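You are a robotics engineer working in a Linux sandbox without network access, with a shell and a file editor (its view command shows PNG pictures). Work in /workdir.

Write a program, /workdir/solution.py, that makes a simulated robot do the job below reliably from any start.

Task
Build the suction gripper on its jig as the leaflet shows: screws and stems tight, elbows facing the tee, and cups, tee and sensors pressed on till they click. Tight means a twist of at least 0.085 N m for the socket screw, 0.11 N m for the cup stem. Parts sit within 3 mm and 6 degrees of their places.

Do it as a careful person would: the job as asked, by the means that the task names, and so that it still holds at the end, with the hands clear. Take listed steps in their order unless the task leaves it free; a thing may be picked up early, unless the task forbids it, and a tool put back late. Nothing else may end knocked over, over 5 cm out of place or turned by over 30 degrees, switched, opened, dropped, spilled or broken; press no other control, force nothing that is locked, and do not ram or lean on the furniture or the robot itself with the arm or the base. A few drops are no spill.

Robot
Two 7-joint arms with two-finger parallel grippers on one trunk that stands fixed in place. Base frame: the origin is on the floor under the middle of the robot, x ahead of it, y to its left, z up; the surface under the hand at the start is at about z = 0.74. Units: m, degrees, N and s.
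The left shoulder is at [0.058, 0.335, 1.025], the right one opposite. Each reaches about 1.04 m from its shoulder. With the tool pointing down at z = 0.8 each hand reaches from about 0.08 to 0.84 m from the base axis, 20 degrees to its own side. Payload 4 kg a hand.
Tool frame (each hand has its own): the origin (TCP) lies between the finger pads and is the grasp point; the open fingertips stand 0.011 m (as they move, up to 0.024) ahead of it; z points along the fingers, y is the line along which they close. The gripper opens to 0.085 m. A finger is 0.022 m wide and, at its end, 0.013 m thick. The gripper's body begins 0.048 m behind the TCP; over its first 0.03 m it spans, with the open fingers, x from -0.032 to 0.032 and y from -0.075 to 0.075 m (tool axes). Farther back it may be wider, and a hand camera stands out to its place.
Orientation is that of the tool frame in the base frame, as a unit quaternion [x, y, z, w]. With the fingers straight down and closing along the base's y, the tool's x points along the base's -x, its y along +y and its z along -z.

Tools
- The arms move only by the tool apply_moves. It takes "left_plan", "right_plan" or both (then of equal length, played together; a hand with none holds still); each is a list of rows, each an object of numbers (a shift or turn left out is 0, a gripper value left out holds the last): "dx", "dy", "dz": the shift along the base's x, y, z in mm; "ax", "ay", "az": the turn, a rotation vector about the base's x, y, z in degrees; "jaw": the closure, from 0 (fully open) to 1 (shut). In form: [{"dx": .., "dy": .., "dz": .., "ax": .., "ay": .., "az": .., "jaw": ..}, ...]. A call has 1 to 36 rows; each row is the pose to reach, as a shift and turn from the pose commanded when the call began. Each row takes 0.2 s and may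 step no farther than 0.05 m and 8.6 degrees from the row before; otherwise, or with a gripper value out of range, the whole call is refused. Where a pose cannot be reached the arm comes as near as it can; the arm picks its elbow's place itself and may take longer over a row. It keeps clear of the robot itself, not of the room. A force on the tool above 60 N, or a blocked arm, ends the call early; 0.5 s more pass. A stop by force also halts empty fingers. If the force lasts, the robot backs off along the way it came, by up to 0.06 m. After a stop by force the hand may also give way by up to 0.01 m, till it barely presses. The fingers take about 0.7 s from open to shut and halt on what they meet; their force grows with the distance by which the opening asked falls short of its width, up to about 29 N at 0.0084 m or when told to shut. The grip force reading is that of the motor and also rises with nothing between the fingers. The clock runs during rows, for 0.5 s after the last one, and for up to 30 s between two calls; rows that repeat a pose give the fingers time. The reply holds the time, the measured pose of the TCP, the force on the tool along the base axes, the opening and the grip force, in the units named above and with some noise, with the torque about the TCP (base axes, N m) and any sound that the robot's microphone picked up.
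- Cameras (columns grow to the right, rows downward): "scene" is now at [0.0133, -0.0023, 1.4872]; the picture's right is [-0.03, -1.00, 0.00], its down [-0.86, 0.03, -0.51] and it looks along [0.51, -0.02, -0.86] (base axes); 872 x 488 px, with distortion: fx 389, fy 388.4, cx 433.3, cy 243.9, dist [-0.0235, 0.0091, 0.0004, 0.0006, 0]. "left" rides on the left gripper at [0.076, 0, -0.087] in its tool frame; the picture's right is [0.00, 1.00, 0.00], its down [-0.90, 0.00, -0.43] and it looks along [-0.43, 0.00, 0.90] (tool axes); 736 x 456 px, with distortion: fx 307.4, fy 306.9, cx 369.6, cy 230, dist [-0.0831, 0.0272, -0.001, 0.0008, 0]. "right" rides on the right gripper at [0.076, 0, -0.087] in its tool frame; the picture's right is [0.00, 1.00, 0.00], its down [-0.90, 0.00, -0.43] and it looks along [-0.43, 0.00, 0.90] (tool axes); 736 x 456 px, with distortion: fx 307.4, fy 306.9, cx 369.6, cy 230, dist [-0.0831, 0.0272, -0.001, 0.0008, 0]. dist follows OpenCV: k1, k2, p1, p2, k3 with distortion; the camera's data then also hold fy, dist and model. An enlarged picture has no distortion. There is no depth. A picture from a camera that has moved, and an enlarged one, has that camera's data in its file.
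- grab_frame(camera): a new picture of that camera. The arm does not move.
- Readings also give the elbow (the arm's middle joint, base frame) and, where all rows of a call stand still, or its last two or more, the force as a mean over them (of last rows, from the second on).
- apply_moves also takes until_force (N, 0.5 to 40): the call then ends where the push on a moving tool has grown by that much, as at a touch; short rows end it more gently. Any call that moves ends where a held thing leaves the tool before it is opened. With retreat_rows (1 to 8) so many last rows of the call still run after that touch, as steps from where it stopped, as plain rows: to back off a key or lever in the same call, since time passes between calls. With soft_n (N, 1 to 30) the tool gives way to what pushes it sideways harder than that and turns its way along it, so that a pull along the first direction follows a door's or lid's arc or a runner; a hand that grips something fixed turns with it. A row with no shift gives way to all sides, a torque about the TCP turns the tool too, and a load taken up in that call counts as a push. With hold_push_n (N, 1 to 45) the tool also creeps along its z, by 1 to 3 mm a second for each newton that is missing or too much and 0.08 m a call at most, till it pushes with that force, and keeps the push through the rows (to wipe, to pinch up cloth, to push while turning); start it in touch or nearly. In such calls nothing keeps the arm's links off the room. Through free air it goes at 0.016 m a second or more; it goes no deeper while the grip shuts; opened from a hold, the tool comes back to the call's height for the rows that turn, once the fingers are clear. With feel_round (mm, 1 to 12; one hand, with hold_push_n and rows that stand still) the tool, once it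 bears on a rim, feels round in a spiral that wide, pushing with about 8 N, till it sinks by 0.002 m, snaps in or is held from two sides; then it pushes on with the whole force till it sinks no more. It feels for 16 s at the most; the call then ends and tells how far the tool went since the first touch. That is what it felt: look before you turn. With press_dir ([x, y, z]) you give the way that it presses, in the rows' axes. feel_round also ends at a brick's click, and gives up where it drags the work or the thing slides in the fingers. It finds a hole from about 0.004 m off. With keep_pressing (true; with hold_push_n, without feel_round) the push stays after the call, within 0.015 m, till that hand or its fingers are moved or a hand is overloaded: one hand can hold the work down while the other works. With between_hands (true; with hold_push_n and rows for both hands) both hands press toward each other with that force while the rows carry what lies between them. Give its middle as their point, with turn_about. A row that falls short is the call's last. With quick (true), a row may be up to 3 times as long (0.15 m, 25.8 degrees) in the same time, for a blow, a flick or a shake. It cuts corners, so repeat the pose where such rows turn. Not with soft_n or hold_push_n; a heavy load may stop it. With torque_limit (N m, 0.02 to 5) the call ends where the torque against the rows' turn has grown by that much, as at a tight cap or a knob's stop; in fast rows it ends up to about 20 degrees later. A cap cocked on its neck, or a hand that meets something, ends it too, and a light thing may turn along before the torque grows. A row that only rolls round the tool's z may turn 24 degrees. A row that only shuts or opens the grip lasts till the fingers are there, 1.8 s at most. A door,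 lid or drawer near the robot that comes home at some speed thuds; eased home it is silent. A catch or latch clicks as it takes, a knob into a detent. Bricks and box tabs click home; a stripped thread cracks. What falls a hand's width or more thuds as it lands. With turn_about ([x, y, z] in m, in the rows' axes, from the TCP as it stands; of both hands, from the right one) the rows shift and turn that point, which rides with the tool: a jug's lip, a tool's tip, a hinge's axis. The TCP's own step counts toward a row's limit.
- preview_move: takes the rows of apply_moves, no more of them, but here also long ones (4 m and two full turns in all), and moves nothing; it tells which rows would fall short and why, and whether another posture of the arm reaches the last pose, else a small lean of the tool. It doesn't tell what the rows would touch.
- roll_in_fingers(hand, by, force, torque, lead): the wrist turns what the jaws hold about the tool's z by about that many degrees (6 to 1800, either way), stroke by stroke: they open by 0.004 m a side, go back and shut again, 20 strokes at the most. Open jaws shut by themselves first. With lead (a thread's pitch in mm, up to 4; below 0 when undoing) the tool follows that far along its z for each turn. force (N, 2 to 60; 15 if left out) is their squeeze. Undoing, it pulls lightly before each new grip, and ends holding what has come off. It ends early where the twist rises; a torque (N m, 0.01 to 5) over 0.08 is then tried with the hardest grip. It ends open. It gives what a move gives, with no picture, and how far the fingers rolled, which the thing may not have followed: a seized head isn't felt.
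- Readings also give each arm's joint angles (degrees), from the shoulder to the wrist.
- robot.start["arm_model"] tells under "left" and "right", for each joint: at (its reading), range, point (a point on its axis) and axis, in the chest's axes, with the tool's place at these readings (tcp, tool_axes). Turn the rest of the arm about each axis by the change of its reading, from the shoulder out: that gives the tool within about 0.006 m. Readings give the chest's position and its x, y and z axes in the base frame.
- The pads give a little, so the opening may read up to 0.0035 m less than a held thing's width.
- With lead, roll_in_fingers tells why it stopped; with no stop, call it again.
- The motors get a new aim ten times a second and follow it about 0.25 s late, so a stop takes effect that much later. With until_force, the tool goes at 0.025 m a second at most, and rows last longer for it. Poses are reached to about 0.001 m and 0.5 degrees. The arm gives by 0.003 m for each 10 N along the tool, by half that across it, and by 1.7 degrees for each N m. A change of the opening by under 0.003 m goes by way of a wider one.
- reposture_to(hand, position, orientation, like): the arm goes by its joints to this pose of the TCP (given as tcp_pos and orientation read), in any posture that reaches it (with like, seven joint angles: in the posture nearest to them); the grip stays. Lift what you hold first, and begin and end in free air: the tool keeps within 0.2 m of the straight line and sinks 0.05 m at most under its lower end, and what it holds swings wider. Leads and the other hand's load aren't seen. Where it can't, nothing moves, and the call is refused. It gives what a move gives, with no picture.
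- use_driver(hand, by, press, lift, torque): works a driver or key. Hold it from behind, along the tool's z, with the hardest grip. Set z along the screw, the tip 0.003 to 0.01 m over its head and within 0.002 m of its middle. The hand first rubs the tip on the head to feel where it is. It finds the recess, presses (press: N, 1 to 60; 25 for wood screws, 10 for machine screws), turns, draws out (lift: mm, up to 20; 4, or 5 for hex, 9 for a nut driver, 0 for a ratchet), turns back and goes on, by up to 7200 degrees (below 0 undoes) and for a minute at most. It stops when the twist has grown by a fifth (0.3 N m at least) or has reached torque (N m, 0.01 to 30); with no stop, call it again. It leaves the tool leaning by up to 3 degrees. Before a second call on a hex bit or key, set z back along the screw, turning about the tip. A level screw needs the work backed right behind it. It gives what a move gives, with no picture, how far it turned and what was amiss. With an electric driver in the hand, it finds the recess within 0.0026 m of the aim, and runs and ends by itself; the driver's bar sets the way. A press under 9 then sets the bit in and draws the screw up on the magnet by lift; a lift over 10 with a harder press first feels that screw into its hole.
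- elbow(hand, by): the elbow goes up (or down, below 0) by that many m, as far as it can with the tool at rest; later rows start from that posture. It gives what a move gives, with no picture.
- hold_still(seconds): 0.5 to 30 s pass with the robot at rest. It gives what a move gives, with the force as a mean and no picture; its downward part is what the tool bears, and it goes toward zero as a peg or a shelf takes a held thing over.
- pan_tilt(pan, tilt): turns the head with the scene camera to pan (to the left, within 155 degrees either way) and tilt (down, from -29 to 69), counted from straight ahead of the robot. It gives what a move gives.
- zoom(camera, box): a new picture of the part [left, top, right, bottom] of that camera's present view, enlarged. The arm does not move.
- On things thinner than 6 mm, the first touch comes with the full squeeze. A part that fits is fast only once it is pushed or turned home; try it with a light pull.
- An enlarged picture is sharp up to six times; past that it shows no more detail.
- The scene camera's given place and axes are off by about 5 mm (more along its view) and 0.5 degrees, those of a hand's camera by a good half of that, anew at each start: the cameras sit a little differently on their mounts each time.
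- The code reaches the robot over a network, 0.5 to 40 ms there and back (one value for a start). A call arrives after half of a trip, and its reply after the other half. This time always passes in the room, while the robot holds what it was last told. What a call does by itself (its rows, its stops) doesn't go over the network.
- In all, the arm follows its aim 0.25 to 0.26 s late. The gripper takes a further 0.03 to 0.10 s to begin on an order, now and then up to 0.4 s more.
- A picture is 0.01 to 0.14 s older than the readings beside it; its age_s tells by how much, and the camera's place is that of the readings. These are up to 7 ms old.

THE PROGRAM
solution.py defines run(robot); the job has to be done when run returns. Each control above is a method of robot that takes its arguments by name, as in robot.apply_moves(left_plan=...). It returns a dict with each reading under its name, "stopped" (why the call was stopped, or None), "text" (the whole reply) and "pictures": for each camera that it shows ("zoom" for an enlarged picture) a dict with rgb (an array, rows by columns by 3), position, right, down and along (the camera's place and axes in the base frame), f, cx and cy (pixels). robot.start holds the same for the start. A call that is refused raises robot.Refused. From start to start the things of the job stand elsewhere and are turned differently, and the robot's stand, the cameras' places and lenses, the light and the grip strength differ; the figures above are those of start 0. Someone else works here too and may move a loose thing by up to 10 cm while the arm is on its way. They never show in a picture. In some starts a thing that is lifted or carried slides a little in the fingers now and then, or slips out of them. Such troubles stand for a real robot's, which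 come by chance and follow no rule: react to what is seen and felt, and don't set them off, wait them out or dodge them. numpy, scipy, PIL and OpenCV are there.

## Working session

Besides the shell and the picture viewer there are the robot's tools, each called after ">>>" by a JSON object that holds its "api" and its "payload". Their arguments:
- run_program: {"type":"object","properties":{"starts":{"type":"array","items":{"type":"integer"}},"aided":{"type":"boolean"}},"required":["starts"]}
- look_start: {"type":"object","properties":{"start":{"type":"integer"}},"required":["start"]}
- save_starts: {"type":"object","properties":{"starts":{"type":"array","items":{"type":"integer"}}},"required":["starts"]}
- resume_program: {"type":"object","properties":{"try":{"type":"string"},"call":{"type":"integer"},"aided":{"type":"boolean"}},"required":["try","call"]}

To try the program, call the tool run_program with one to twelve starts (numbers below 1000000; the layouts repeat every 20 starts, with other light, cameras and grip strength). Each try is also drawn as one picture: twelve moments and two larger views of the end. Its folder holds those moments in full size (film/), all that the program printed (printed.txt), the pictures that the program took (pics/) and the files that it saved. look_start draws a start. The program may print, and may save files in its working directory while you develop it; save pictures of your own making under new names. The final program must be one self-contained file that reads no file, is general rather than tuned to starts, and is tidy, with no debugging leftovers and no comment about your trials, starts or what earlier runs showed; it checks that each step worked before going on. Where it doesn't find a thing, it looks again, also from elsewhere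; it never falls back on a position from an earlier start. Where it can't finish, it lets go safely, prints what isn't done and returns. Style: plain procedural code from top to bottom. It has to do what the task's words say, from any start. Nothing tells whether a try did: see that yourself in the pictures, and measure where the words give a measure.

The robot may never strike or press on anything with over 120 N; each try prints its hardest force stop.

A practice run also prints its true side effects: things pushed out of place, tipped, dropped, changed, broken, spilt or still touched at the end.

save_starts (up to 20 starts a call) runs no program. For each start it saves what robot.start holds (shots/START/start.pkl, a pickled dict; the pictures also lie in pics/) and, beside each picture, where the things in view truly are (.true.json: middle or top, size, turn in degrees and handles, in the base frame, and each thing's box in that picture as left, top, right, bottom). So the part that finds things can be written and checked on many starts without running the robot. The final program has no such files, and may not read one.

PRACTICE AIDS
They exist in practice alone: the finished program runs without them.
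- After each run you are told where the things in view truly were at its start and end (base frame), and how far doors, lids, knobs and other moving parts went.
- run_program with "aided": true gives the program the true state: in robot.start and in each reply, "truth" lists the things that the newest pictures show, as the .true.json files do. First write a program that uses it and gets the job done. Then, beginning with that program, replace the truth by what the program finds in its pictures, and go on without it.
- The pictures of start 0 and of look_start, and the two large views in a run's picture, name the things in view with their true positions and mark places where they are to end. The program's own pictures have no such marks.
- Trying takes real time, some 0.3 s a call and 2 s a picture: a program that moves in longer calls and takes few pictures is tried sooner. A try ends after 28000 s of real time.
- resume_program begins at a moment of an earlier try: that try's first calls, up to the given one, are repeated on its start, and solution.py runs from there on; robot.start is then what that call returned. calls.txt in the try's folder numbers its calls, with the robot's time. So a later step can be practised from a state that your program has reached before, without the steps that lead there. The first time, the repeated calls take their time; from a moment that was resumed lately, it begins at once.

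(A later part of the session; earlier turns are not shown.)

```bash
cd /workdir && for i in 1 2 3 4 5 6 7 8; do echo == $i; awk '{ if ($1=="grip"||$1=="up"||$1=="carried"||$1=="back") print; else if ($1!="above") print }' runs/012_start$i/out.txt | cut -c1-150 | sed 's/ \+/ /g' | awk 'BEGIN{ORS=""} /^[a-z]/{print "\n" $1 ": "; next} {gsub(/\[0\.[0-9]+, -?0\.[0-9]+, /,"z"); print $1, $3,$4,$5,$6,$7,$8,$9,$10,$11,$12,$13" | "}' ; echo; done | cut -c1-260
```

```text
== 1

block: grip [ 3. -2. 129.] yaw 260 tilt 0 op 0.0 21.6 | up [ 2. -1. 131.] yaw 261 tilt 0 op 0.0 22.6 | 
cup: grip [ 1. -0. 16.] yaw 115 tilt 1 op 0.0212 26.7 | up [ 2. -0. 17.] yaw 115 tilt 1 op 0.0212 26.7 | carried [ 1. 0. 17.] yaw 115 tilt 1 op 0.0212 26.7 | back [ 1. 0. 17.] yaw 115 tilt 1 op 0.0212 26.5 | 
pin: grip [ 0. -0. 27.] yaw 270 tilt 0 op 0.0079 26.8 | up [-1. -1. 26.] yaw 270 tilt 1 op 0.0079 26.9 z0.873] | carried [ 0. 0. 28.] yaw 270 tilt 1 op 0.0079 26.6 | back [-1. 1. 25.] yaw 270 tilt 0 op 0.0079 26.7 z0.775] | 
spacer: grip [ 0. 1. 22.] yaw 236 tilt 0 op 0.0162 27.3 | up [-0. -1. 22.] yaw 236 tilt 0 op 0.0162 26.2 z0.878] | carried [-1. 1. 22.] yaw 236 tilt 0 op 0.0162 26.8 z0.877] | back [-1. -1. 21.] yaw 236 tilt 0 op 0.0162 26.3 z0.761] | 
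sensor: grip [-0. 0. 37.] yaw 270 tilt 0 op 0.0123 26.5 z0.774] | up [ 0. 1. 36.] yaw 270 tilt 1 op 0.0123 26.5 | carried [ 0. 0. 39.] yaw 270 tilt 0 op 0.0123 26.8 | back [-1. 0. 37.] yaw 269 tilt 0 op 0.0123 27.0 z0.791] | 
bar: grip [-15. 156. 164.] yaw 313 tilt 0 op 0.0003 22.3 z0.76] | up [-13. 156. 163.] yaw 313 tilt 0 op 0.0003 21.6 z0.76] | 
== 2

block: grip [-2. -0. 22.] yaw 90 tilt 0 op 0.052 30.6 z0.76] | up [-2. 1. 23.] yaw 90 tilt 0 op 0.052 30.2 z0.879] | carried [-2. 0. 22.] yaw 90 tilt 0 op 0.052 30.4 z0.878] | back [-2. -0. 22.] yaw 90 tilt 0 op 0.052 29.9 z0.778] | 
cup: grip [-1. 0. 17.] yaw 104 tilt 2 op 0.0207 30.9 z0.749] | up [ 1. 0. 18.] yaw 105 tilt 2 op 0.0207 30.9 | carried [ 0. 1. 17.] yaw 104 tilt 2 op 0.0207 31.2 | back [ 1. 0. 16.] yaw 105 tilt 2 op 0.0207 31.0 | 
pin: grip [ 1. 0. 27.] yaw 270 tilt 2 op 0.0079 31.1 | up [-0. -0. 26.] yaw 270 tilt 1 op 0.0079 31.3 z0.872] | carried [ 0. 0. 28.] yaw 270 tilt 1 op 0.0079 30.6 | back [-1. 0. 28.] yaw 270 tilt 1 op 0.0079 30.6 z0.779] | 
spacer: grip [-0. -1. 22.] yaw 172 tilt 0 op 0.016 30.6 z0.745] | up [ 0. -0. 21.] yaw 172 tilt 0 op 0.016 30.3 | carried [ 1. -0. 20.] yaw 172 tilt 1 op 0.016 30.4 | back [-0. 1. 22.] yaw 172 tilt 0 op 0.016 31.0 z0.763] | 
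sensor: grip [ 1. -0. 38.] yaw 270 tilt 0 op 0.0122 31.1 | up [-1. -1. 38.] yaw 270 tilt 1 op 0.0122 30.9 z0.861] | carried [ 1. -0. 38.] yaw 270 tilt 1 op 0.0122 31.0 | back [ 1. 1. 37.] yaw 270 tilt 1 op 0.0122 30.9 | 
bar: grip [-2. -1. 20.] yaw 360 tilt 0 op 0.0442 30.3 z0.76] | up [-1. -0. 21.] yaw 360 tilt 0 op 0.0442 30.9 z0.879] | carried [-2. 0. 22.] yaw 0 tilt 1 op 0.0442 30.9 z0.881] | back [-1. -1. 20.] yaw 0 tilt 0 op 0.0442 31.0 z0.777] | 
== 3

block: grip [ 2. 0. 24.] yaw 270 tilt 0 op 0.052 27.9 | up [-63. -68. 140.] yaw 126 tilt 180 op 0.0 18.1 z0.76] | 
cup: grip [ 2. -0. 17.] yaw 317 tilt 1 op 0.0212 27.7 | up [ 2. -1. 18.] yaw 317 tilt 1 op 0.0212 27.6 | carried [ 3. 1. 17.] yaw 317 tilt 1 op 0.0212 28.0 | back [ 2. -0. 17.] yaw 317 tilt 2 op 0.0212 27.5 | 
pin: grip [-1. 1. 28.] yaw 270 tilt 0 op 0.0078 27.7 z0.757] | up [-2. -0. 28.] yaw 270 tilt 0 op 0.0078 27.8 z0.872] | carried [-1. -0. 28.] yaw 270 tilt 0 op 0.0078 27.1 z0.87] | back [ 45. -187. 59.] yaw 180 tilt 90 op 0.0 22.5 | 
spacer: grip [ 3. -0. 21.] yaw 263 tilt 0 op 0.0164 28.6 | up [ 3. -1. 20.] yaw 263 tilt 0 op 0.0164 28.1 | carried [ 2. -0. 21.] yaw 263 tilt 1 op 0.0164 27.7 | back [ 2. -0. 21.] yaw 263 tilt 1 op 0.0164 28.2 | 
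sensor: grip [ 1. -0. 37.] yaw 270 tilt 1 op 0.0124 27.9 | up [ 2. 1. 38.] yaw 270 tilt 1 op 0.0124 27.3 | carried [ 1. -1. 35.] yaw 270 tilt 1 op 0.0124 27.3 | back [ 1. 1. 37.] yaw 270 tilt 1 op 0.0124 27.8 | 
bar: grip [ 0. -1. 21.] yaw 0 tilt 0 op 0.0441 27.7 | up [ 1. 4. 119.] yaw 360 tilt 0 op 0.0 21.1 | 
== 4

block: grip [ 1. 0. 22.] yaw 270 tilt 0 op 0.0521 29.9 | up [ 1. -0. 23.] yaw 270 tilt 0 op 0.0521 29.8 | carried [-0. -0. 23.] yaw 270 tilt 0 op 0.0521 29.2 z0.878] | back [-0. 0. 23.] yaw 270 tilt 0 op 0.0521 29.8 z0.774] | 
cup: grip [-1. -0. 17.] yaw 158 tilt 1 op 0.0208 30.5 z0.749] | up [-0. -1. 16.] yaw 159 tilt 1 op 0.0208 30.1 z0.882] | carried [-0. -0. 16.] yaw 159 tilt 0 op 0.0208 30.1 z0.886] | back [ 0. 0. 15.] yaw 159 tilt 1 op 0.0208 29.6 | 
pin: grip [-1. -0. 27.] yaw 270 tilt 2 op 0.008 30.0 z0.757] | up [-0. 0. 28.] yaw 271 tilt 2 op 0.008 29.2 z0.875] | carried [-0. -1. 27.] yaw 270 tilt 2 op 0.008 29.3 z0.871] | back [ 1. -1. 26.] yaw 271 tilt 1 op 0.008 30.0 | 
spacer: grip [-0. 1. 20.] yaw 117 tilt 0 op 0.0161 29.8 z0.745] | up [ 1. -0. 20.] yaw 116 tilt 0 op 0.0161 30.4 | carried [-1. 1. 20.] yaw 116 tilt 0 op 0.0161 30.2 z0.877] | back [ 0. 1. 20.] yaw 116 tilt 0 op 0.0161 29.7 | 
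sensor: grip [ 1. 0. 38.] yaw 270 tilt 1 op 0.0123 29.8 | up [ 1. -0. 39.] yaw 270 tilt 1 op 0.0123 29.7 | carried [ 1. -0. 39.] yaw 270 tilt 1 op 0.0123 29.3 | back [ 2. -0. 39.] yaw 270 tilt 1 op 0.0123 29.7 | 
bar: grip [ 3. 0. 18.] yaw 0 tilt 0 op 0.044 29.8 | up [ 4. -0. 18.] yaw 0 tilt 0 op 0.044 29.9 | carried [ 2. -1. 19.] yaw 0 tilt 1 op 0.044 30.3 | back [ 2. -0. 18.] yaw 360 tilt 0 op 0.044 30.0 | 
== 5

block: grip [ 1. -0. 25.] yaw 270 tilt 0 op 0.0518 37.4 | up [-1. 0. 25.] yaw 270 tilt 0 op 0.0518 37.2 z0.876] | carried [-1. 1. 25.] yaw 270 tilt 1 op 0.0518 37.7 z0.872] | back [ 0. -1. 25.] yaw 270 tilt 0 op 0.0518 37.6 | 
cup: grip [86. 29. 15.] yaw 54 tilt 0 op 0.0002 30.7 z0.749] | up [ 87. 28. 151.] yaw 54 tilt 0 op 0.0002 30.6 | 
pin: grip [-2. -1. 29.] yaw 270 tilt 1 op 0.0079 38.0 z0.757] | up [ 1. -0. 28.] yaw 270 tilt 1 op 0.0079 37.6 | carried [-1. -0. 28.] yaw 270 tilt 1 op 0.0079 38.3 z0.873] | back [-1. 0. 28.] yaw 269 tilt 1 op 0.0079 37.4 z0.774] | 
spacer: grip [-0. -1. 21.] yaw 144 tilt 0 op 0.0157 38.7 z0.745] | up [ 2. -1. 22.] yaw 144 tilt 0 op 0.0157 37.8 | carried [ 1. 0. 21.] yaw 144 tilt 0 op 0.0157 38.0 | back [ 1. 1. 22.] yaw 144 tilt 0 op 0.0157 37.3 | 
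sensor: grip [-0. -0. 35.] yaw 270 tilt 1 op 0.0123 37.7 z0.774] | up [-0. 0. 36.] yaw 270 tilt 1 op 0.0123 37.8 z0.864] | carried [-1. 1. 35.] yaw 269 tilt 1 op 0.0123 38.0 z0.866] | back [-1. -1. 36.] yaw 270 tilt 1 op 0.0123 37.7 z0.793] | 
bar: grip [ 1. 0. 19.] yaw 0 tilt 0 op 0.0443 38.5 | up [ 2. -0. 19.] yaw 360 tilt 0 op 0.0443 38.0 | carried [ 2. -1. 18.] yaw 360 tilt 0 op 0.0443 37.3 | back [ 2. -0. 19.] yaw 360 tilt 0 op 0.0443 37.6 | 
== 6

block: grip [ 1. -1. 22.] yaw 270 tilt 0 op 0.052 41.9 | up [ 0. 1. 23.] yaw 270 tilt 0 op 0.052 41.4 | carried [ 1. 1. 22.] yaw 270 tilt 0 op 0.052 41.8 | back [-0. -0. 21.] yaw 270 tilt 0 op 0.052 41.9 z0.779] | 
cup: grip [-1. -0. 18.] yaw 53 tilt 2 op 0.0206 41.9 z0.749] | up [ 0. -1. 19.] yaw 53 tilt 2 op 0.0206 41.4 | carried [-0. 1. 18.] yaw 53 tilt 2 op 0.0206 42.1 z0.882] | back [-0. -0. 17.] yaw 54 tilt 2 op 0.0206 41.8 z0.768] | 
pin: grip [-0. 1. 25.] yaw 270 tilt 1 op 0.0079 42.1 z0.757] | up [-0. -0. 27.] yaw 270 tilt 0 op 0.0079 41.9 z0.875] | carried [-0. -0. 26.] yaw 271 tilt 0 op 0.0079 41.7 z0.871] | back [ 1. -1. 24.] yaw 270 tilt 0 op 0.0079 41.4 | 
spacer: grip [ 0. 0. 20.] yaw 250 tilt 0 op 0.0158 41.3 | up [ 1. 0. 21.] yaw 250 tilt 0 op 0.0158 41.6 | carried [-0. 1. 20.] yaw 250 tilt 1 op 0.0158 42.2 z0.88] | back [ -0. -1. 118.] yaw 251 tilt 0 op 0.0 32.4 | 
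sensor: grip [-1. -1. 34.] yaw 270 tilt 2 op 0.0124 41.8 z0.774] | up [-1. 1. 35.] yaw 270 tilt 1 op 0.0124 41.6 z0.868] | carried [-1. -0. 35.] yaw 270 tilt 1 op 0.0124 41.5 z0.863] | back [-0. 1. 35.] yaw 270 tilt 1 op 0.0124 42.4 z0.792] | 
bar: grip [-2. -1. 19.] yaw 0 tilt 0 op 0.044 41.3 z0.76] | up [-2. -0. 20.] yaw 0 tilt 0 op 0.044 41.9 z0.881] | carried [-2. -2. 18.] yaw 0 tilt 0 op 0.044 41.5 z0.882] | back [-2. -0. 20.] yaw 360 tilt 1 op 0.044 41.6 z0.776] | 
== 7

block: grip [-1. -0. 22.] yaw 90 tilt 0 op 0.0519 23.8 z0.76] | up [ 0. 0. 22.] yaw 90 tilt 0 op 0.0519 23.4 | carried [ 1. -0. 23.] yaw 90 tilt 0 op 0.0519 23.6 | back [ 0. 0. 22.] yaw 90 tilt 0 op 0.0519 23.9 | 
cup: grip [ 0. 1. 18.] yaw 49 tilt 2 op 0.0212 24.3 | up [ 2. -1. 17.] yaw 49 tilt 2 op 0.0212 24.5 | carried [-1. -0. 16.] yaw 50 tilt 2 op 0.0212 23.3 z0.882] | back [ 1. 0. 17.] yaw 50 tilt 2 op 0.0212 23.7 | 
pin: grip [ 3. 0. 28.] yaw 270 tilt 2 op 0.0078 23.8 | up [ 2. 1. 28.] yaw 270 tilt 2 op 0.0078 23.7 | carried [ 1. 1. 28.] yaw 270 tilt 2 op 0.0078 23.9 | back [ 2. 0. 27.] yaw 270 tilt 2 op 0.0078 23.6 | 
spacer: grip [-1. -1. 22.] yaw 36 tilt 0 op 0.0157 23.7 z0.745] | up [-0. -1. 22.] yaw 36 tilt 1 op 0.0157 23.8 z0.878] | carried [ 1. 0. 21.] yaw 36 tilt 0 op 0.0157 24.2 | back [-0. -1. 21.] yaw 36 tilt 0 op 0.0157 23.2 z0.764] | 
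sensor: grip [-2. 1. 36.] yaw 270 tilt 1 op 0.0126 23.8 z0.774] | up [-0. 1. 37.] yaw 270 tilt 1 op 0.0126 23.9 z0.865] | carried [-1. -0. 37.] yaw 270 tilt 1 op 0.0126 24.0 z0.862] | back [-2. 1. 37.] yaw 270 tilt 1 op 0.0126 23.6 z0.793] | 
bar: grip [ 1. -0. 19.] yaw 360 tilt 0 op 0.0441 23.4 | up [ 1. 5. 140.] yaw 3 tilt 0 op 0.0 19.3 | 
== 8

block: grip [-1. 0. 25.] yaw 90 tilt 0 op 0.0517 35.4 z0.76] | up [-17. -24. 141.] yaw 84 tilt 0 op 0.0001 28.7 z0.76] | 
cup: grip [ 2. 1. 16.] yaw 133 tilt 3 op 0.0212 35.4 | up [ 2. 0. 15.] yaw 133 tilt 2 op 0.0212 35.1 | carried [ 1. 1. 15.] yaw 132 tilt 2 op 0.0212 34.7 | back [ 0. 0. 15.] yaw 132 tilt 2 op 0.0212 34.4 | 
pin: grip [ 2. -1. 27.] yaw 270 tilt 2 op 0.0077 35.1 | up [ 1. -0. 28.] yaw 271 tilt 2 op 0.0077 34.7 | carried [ 1. -0. 27.] yaw 270 tilt 2 op 0.0077 35.1 | back [ 1. 1. 29.] yaw 271 tilt 2 op 0.0077 34.8 | 
spacer: grip [-76. 17. 23.] yaw 113 tilt 0 op 0.0 26.8 z0.745] | up [-80. 17. 155.] yaw 113 tilt 0 op 0.0 27.0 z0.745] | 
sensor: grip [-1. 1. 38.] yaw 270 tilt 1 op 0.0121 35.2 z0.774] | up [ 1. 1. 37.] yaw 270 tilt 1 op 0.0121 35.0 | carried [-1. 1. 38.] yaw 270 tilt 1 op 0.0121 34.7 z0.863] | back [-1. 0. 37.] yaw 270 tilt 1 op 0.0121 35.2 z0.791] | 
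bar: grip [-1. 0. 19.] yaw 0 tilt 0 op 0.0441 34.6 z0.76] | up [-0. -0. 19.] yaw 360 tilt 1 op 0.0441 34.8 z0.882] | carried [ -1. -19. 67.] yaw 0 tilt 37 op 0.0331 0.0 | back [ 52. -39. 42.] yaw 1 tilt 21 op 0.0002 28.4 | 
```

```bash
cd /workdir && tail -n +52 runs/014_start0/solution.py | cut -c1-220; cut -c1-170 runs/014_start0/out.txt | head -90
```

```text
    pickle.dump(LOG,open('log.pkl','wb'))
def tip(w): return 11+np.sqrt(57.15**2-(w/2-5.9)**2)-43.77
def jaw(w): return float(np.clip((85.3-w)/85.7,0,1))
def mm(hand,p,yaw=None,**kw): return go(hand,np.array(p)/1000,None if yaw is None else down(yaw),**kw)
def rel(hand,d,n=1,**kw): return call('apply_moves',**{hand+'_plan':[dict(dx=d[0]*(i+1)/n,dy=d[1]*(i+1)/n,dz=d[2]*(i+1)/n) for i in range(n)]},**kw)
def grip(hand,j): return call('apply_moves',**{hand+'_plan':[dict(jaw=j)]*2})
def pick(hand,xy,yaw,tz,w,tag):
    z=tz+tip(w)
    mm(hand,[*xy,900],yaw,jaw=jaw(w+16)); mm(hand,[*xy,z+20],yaw); mm(hand,[*xy,z],yaw,step=10)
    grip(hand,1); brief(hand,tag+' grip')
    rel(hand,[0,0,20],3); mm(hand,[*xy,910],yaw); brief(hand,tag+' up')
    snap(hand,tag+' held',[280,200,460,312])
def insert(hand,xy,yaw,z,depth,tag,push=10,feel=4):
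    mm(hand,[*xy,max(z+20,910)],yaw); mm(hand,[*xy,z+10],yaw); mm(hand,[*xy,z+3],yaw); brief(hand,tag+' hover')
    snap(hand,tag+' hover',[250,180,490,328])
    rel(hand,[0,0,-depth-6],int(depth/3)+2,until_force=5); brief(hand,tag+' down')
    if pose(hand)[0][2]*1000>z-depth+2.5:
        call('apply_moves',**{hand+'_plan':[{}]*3},hold_push_n=push,feel_round=feel); brief(hand,tag+' feel')
def leave(hand,w,tag):
    grip(hand,jaw(w+8)); brief(hand,tag+' open'); rel(hand,[0,0,60],3); r=snap(hand,tag+' done',[220,110,520,296])
def truth(*names):
    r=call('grab_frame',camera='scene')
    for t in r.get('truth',[]):
        if t['name'].split()[-1] in names: print('   T',t['name'],t['centre'],t['yaw'],t['tilt'],t['foot_top_z'])
J=np.array([410.2,50.7])
def b2(hand,tag):
    r=S['r']; p,R=pose(hand)
    ex=[l for l in r['text'].split('\n') if not l.startswith(('left_','right_','chest','head','clock','left joints','right joints'))]
    print(tag,r['clock'],np.round(p*1000,1),'yaw',round((R*down(0).inv()).as_euler('zyx',degrees=True)[0]),'j7',r[hand+'_joint angles'][6],'F',r.get(hand+'_mean force',r[hand+'_wrist_force']),'T',r[hand+'_ft_torque'],'op
def roll(hand,deg,dz=0,step=24,j=None,**kw):
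    n=int(np.ceil(abs(deg)/step))
    rows=[dict(az=deg*(i+1)/n,dz=dz*(i+1)/n) for i in range(n)]
    if j is not None:
        for r in rows: r['jaw']=j
    return call('apply_moves',**{hand+'_plan':rows},**kw)
def tz(hand,n=3):
    T=[];F=[]
    for i in range(n): call('hold_still',seconds=0.5); T.append(S['r'][hand+'_ft_torque']); F.append(S['r'][hand+'_mean force'])
    return np.round(np.mean(T,0),3),np.round(np.mean(F,0),1)
def tr(name,p):
    r=call('grab_frame',camera='scene'); c=[t for t in r['truth'] if t['name'].endswith(name)]
    if not c: return None
    t=min(c,key=lambda t:np.linalg.norm(np.array(t['centre'][:2])*1000-p[:2])); return t['centre'],t['yaw'],t['tilt']
import sys
def run(robot):
    sys.stdout=open('out.txt','w')
    init(robot); h='left'; b2(h,'start')
    for sy in (-1,1):
        s=J+[0,18*sy]; mid=90
        def at(yaw,z):
            u=np.array([np.cos(np.radians(yaw)),np.sin(np.radians(yaw))])*6*sy
            return [*(s+u),z]
        mm(h,at(mid+25,880),mid+25,jaw=jaw(16))
        print(tr('screw',s))
        for k in range(10 if sy<0 else 2):
            mm(h,at(mid+24,831+tip(10)),mid+24,jaw=jaw(16),step=12); grip(h,1); b2(h,'grip')
            p=pose(h)[0]*1000; c=[(s[0]-p[0])/1000,(s[1]-p[1])/1000,0]
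            r=call('apply_moves',left_plan=[dict(az=-3*(i+1)) for i in range(16)],turn_about=c,torque_limit=0.2); b2(h,'stroke')
            T,F=tz(h); print('   ',T,F,tr('screw',s))
            grip(h,jaw(16))
            if r['stopped'] or (T[2]>0.06 and k>0 and last>0.06): break
            last=T[2]
        print(tr('screw',s))
        rel(h,[0,0,30],2)
    rel(h,[0,0,30],2)
    for xy,dy,off in (([466,265],-55,[2,0]),([469,319],55,[0,0])):
        pick(h,xy,87,770,8,'stem')
        mm(h,[*(J+[0,dy]),910],87); roll(h,178)
        s=J+[0,dy]
        mm(h,[*(s+off),881],265); rel(h,[0,0,-10],5,until_force=4); b2(h,'down')
        if pose(h)[0][2]>0.8745:
            call('apply_moves',left_plan=[{}]*3,hold_push_n=8,feel_round=4); b2(h,'feel')
        print(tr('stem',s))
        r=roll(h,-300,torque_limit=0.16,hold_push_n=4); b2(h,'stroke')
        grip(h,jaw(28)); print(tr('stem',s))
        for k in range(6):
            roll(h,S['r']['left_joint angles'][6]+140,j=jaw(28)); mm(h,[*s,836+tip(17)]); grip(h,1); b2(h,'grip')
            r=roll(h,-288,torque_limit=0.16,dz=-0.8); b2(h,'stroke')
            print('   ',*tz(h,2),tr('stem',s))
            if r['stopped']: break
            grip(h,jaw(28))
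        for tq in ((0.1,0.1,0.1,0.2,0.2) if dy>0 else (0.1,)):
            r=roll(h,-40,step=2,torque_limit=tq); b2(h,'more'); print('   ',*tz(h,2),tr('stem',s))
        grip(h,jaw(28)); print(tr('stem',s))
        rel(h,[0,0,60],3); snap('left','done',[220,110,520,296])
        j7=S['r']['left_joint angles'][6]; roll(h,j7-30)
    save(); sys.stdout.flush()
start 520.6 [409.6  68.3 918.6] yaw 25 j7 94.0 F [-0.02, 0.25, 0.18] T [0.03, -0.01, 0.0] op 0.0148 0.1
([0.41, 0.032, 0.826], 75.0, 0)
grip 525.6 [413.3  25.9 856.1] yaw 114 j7 12.6 F [-0.47, -0.3, 0.78] T [0.0, 0.0, -0.02] op 0.009 28.3
stroke 529.2 [408.6  24.7 856.4] yaw 91 j7 31.3 F [0.0, -0.5, 0.9] T [-0.05, -0.02, 0.03] op 0.0089 28.9 stopped in row 9 (left hand): the torque grew by the amount asked
    [0.007 0.013 0.047] [-0.4  0.2  0. ] ([0.409, 0.032, 0.826], 66.0, 0)
([0.409, 0.032, 0.826], 66.0, 0)
([0.411, 0.068, 0.826], 81.0, 0)
grip 538.0 [407.8  75.6 855.6] yaw 114 j7 16.2 F [1.46, 0.99, 1.15] T [0.0, -0.06, -0.02] op 0.0083 28.8
stroke 539.4 [408.5  73.  855.7] yaw 106 j7 23.0 F [1.0, 0.8, 0.4] T [0.01, 0.0, 0.03] op 0.0089 28.5 stopped in row 4 (left hand): the torque grew by the amount asked; t
    [0.003 0.013 0.033] [ 0.1 -0.4  0.1] ([0.41, 0.068, 0.826], 80.0, 0)
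([0.41, 0.068, 0.826], 80.0, 0)
stem grip 550.8 [0.4667, 0.2648, 0.7927] rv [-0.3  0.  87.1] F [-0.66, 0.06, 0.07] T [0.0, 0.04, -0.01] op 0.0086 28.9
stem up 553.0 [0.4669, 0.2631, 0.911] rv [-0.1  0.1 86.9] F [0.3, 0.3, -0.4] T [-0.01, 0.06, 0.0] op 0.0086 28.9
down 560.5 [411.3  -3.  875.7] yaw -95 j7 -84.4 F [-0.5, 0.2, 0.8] T [0.06, -0.06, 0.01] op 0.0086 29.1 stopped in row 5 (left hand): the force on the tool changed by as 
feel 577.6 [408.5  -7.5 870.4] yaw -95 j7 -86.0 F [0.6, -0.93, 7.38] T [0.03, 0.02, 0.01] op 0.0086 29.0 the left tool went since the first touch: [-0.0026, -0.0028, -0.0
([0.409, -0.007, 0.85], 85.0, 2)
stroke 585.9 [408.9  -6.1 870.9] yaw -35 j7 161.8 F [-0.3, 2.3, 4.3] T [0.28, -0.01, 0.02] op 0.0086 29.1
([0.409, -0.005, 0.851], 145.0, 0)
grip 594.4 [408.9  -3.8 859.7] yaw -93 j7 -77.9 F [0.16, -0.18, 0.15] T [0.0, -0.04, 0.02] op 0.0197 28.9
stroke 598.8 [408.9  -3.8 860.2] yaw -21 j7 112.2 F [0.4, -1.0, 0.8] T [0.0, -0.01, 0.01] op 0.0197 28.9
    [ 0.03   0.005 -0.005] [-0.  -0.5 -0. ] ([0.411, -0.005, 0.85], -142.0, 0)
grip 608.0 [411.7  -5.1 859.2] yaw -128 j7 -50.7 F [-0.1, -0.3, 0.26] T [-0.02, -0.04, 0.03] op 0.0188 29.0
stroke 612.2 [411.2  -4.6 858.1] yaw -57 j7 144.1 F [-1.3, -0.8, 2.1] T [-0.03, 0.01, -0.04] op 0.0188 28.5
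    [-0.015 -0.03  -0.025] [-0.9 -1.   2.2] ([0.412, -0.005, 0.849], -72.0, 0)
grip 621.7 [411.   -6.4 860.3] yaw -133 j7 -44.6 F [0.04, -1.33, 0.07] T [-0.06, 0.0, 0.07] op 0.0196 28.8
stroke 625.1 [412.3  -4.7 860.2] yaw 28 j7 82.6 F [3.4, -2.2, 0.1] T [-0.07, -0.08, -0.16] op 0.0196 28.5 stopped in row 10 (left hand): the torque grew by the amount ask
    [-0.06  -0.085 -0.16 ] [ 3.1 -1.5  0.3] ([0.411, -0.005, 0.848], 96.0, 0)
more 628.4 [409.3  -3.5 860.5] yaw 25 j7 85.8 F [1.1, -1.1, 0.2] T [0.01, -0.01, -0.03] op 0.0191 28.9 stopped in row 4 (left hand): the torque grew by the amount asked; 
    [ 0.015 -0.04  -0.075] [1.5 0.3 0. ] ([0.409, -0.005, 0.848], 93.0, 0)
([0.409, -0.005, 0.848], 93.0, 0)
stem grip 639.9 [0.4681, 0.3217, 0.7967] rv [-0.4  0.3 86.9] F [1.62, -0.01, -0.12] T [0.01, -0.13, 0.01] op 0.0087 28.6
stem up 642.3 [0.4677, 0.3199, 0.9109] rv [-0.3 -0.1 86.9] F [0.0, -0.9, -1.0] T [-0.01, 0.01, -0.01] op 0.0087 29.3
down 649.5 [411.5 106.8 878.7] yaw -95 j7 -62.7 F [0.5, 0.7, 0.1] T [0.03, 0.01, -0.02] op 0.0087 28.7 stopped in row 4 (left hand): the force on the tool changed by as m
feel 666.6 [412.2 105.  873.1] yaw -96 j7 -62.0 F [-0.1, 0.29, 7.35] T [-0.01, 0.08, -0.02] op 0.0087 28.7 the left tool went since the first touch: [0.0008, -0.0029, -0.
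([0.412, 0.107, 0.851], 84.0, 2)
stroke 675.0 [413.7 103.9 873.1] yaw -36 j7 177.1 F [-0.3, -2.1, 2.6] T [-0.24, 0.03, 0.01] op 0.0087 28.9
([0.411, 0.105, 0.851], 144.0, 0)
grip 683.1 [409.6 105.3 861.4] yaw -81 j7 -70.1 F [-0.38, 0.31, 0.52] T [0.01, 0.01, 0.0] op 0.0191 28.3
stroke 687.2 [410.5 105.3 859.8] yaw -9 j7 102.9 F [-0.5, -2.7, 0.6] T [-0.02, 0.0, -0.01] op 0.0167 29.7
    [-0.045 -0.01  -0.03 ] [-0.4 -2.7  0.1] ([0.411, 0.105, 0.85], -159.0, 0)
grip 696.0 [409.4 105.2 858.7] yaw -126 j7 -35.8 F [0.09, -0.58, 0.26] T [0.0, -0.01, 0.02] op 0.0169 29.5
stroke 700.1 [409.9 104.5 858.5] yaw -55 j7 142.8 F [0.6, -1.1, 0.7] T [-0.07, 0.0, 0.03] op 0.0169 28.8
    [-0.04   0.055  0.01 ] [ 0.5 -0.3  0.1] ([0.41, 0.105, 0.849], -84.0, 0)
grip 709.4 [410.1 106.  860.1] yaw -132 j7 -26.7 F [0.23, -0.62, 0.03] T [0.06, 0.04, 0.02] op 0.0192 28.6
stroke 712.4 [410.4 105.  861. ] yaw 38 j7 75.8 F [-2.0, 2.8, 0.2] T [0.05, 0.07, -0.13] op 0.0192 28.8 stopped in row 9 (left hand): the torque grew by the amount asked;
    [ 0.09   0.07  -0.075] [-2.1  2.3 -0.1] ([0.41, 0.104, 0.849], 84.0, 1)
more 715.6 [412.6 104.5 859.1] yaw 35 j7 78.0 F [-0.1, 1.2, 0.2] T [0.06, 0.04, -0.06] op 0.0192 29.0 stopped in row 3 (left hand): the torque grew by the amount asked; t
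    [-0.01   0.025 -0.035] [-0.2  0.4 -0.1] ([0.411, 0.104, 0.849], 82.0, 0)
more 718.5 [413.  104.7 858.8] yaw 34 j7 78.9 F [-0.3, 0.5, -0.1] T [0.0, -0.02, 0.01] op 0.0192 29.1 stopped in row 2 (left hand): the torque grew by the amount asked; t
    [-0.04  -0.02  -0.005] [-0.1  0.1 -0.2] ([0.412, 0.104, 0.848], 82.0, 0)
more 721.5 [412.9 105.  858.6] yaw 33 j7 79.6 F [-0.9, 0.0, 0.2] T [-0.01, 0.01, -0.12] op 0.0192 28.2 stopped in row 2 (left hand): the torque grew by the amount asked; 
    [ 0.03   0.075 -0.1  ] [-2.2  0.8  0. ] ([0.412, 0.104, 0.848], 82.0, 0)
more 724.6 [412.8 105.5 859.6] yaw 31 j7 81.0 F [-1.9, 0.8, -0.1] T [-0.02, 0.02, -0.08] op 0.0192 28.9 stopped in row 3 (left hand): the torque grew by the amount asked;
    [ 0.01   0.035 -0.075] [-1.8  0.7 -0. ] ([0.412, 0.104, 0.848], 82.0, 0)
more 727.6 [412.8 105.7 859.5] yaw 30 j7 82.2 F [-2.6, 0.5, -0.2] T [-0.01, 0.06, -0.12] op 0.0192 28.9 stopped in row 3 (left hand): the torque grew by the amount asked;
    [-0.015  0.05  -0.095] [-2.4  0.6  0. ] ([0.412, 0.104, 0.848], 82.0, 0)
([0.412, 0.105, 0.848], 82.0, 0)
```

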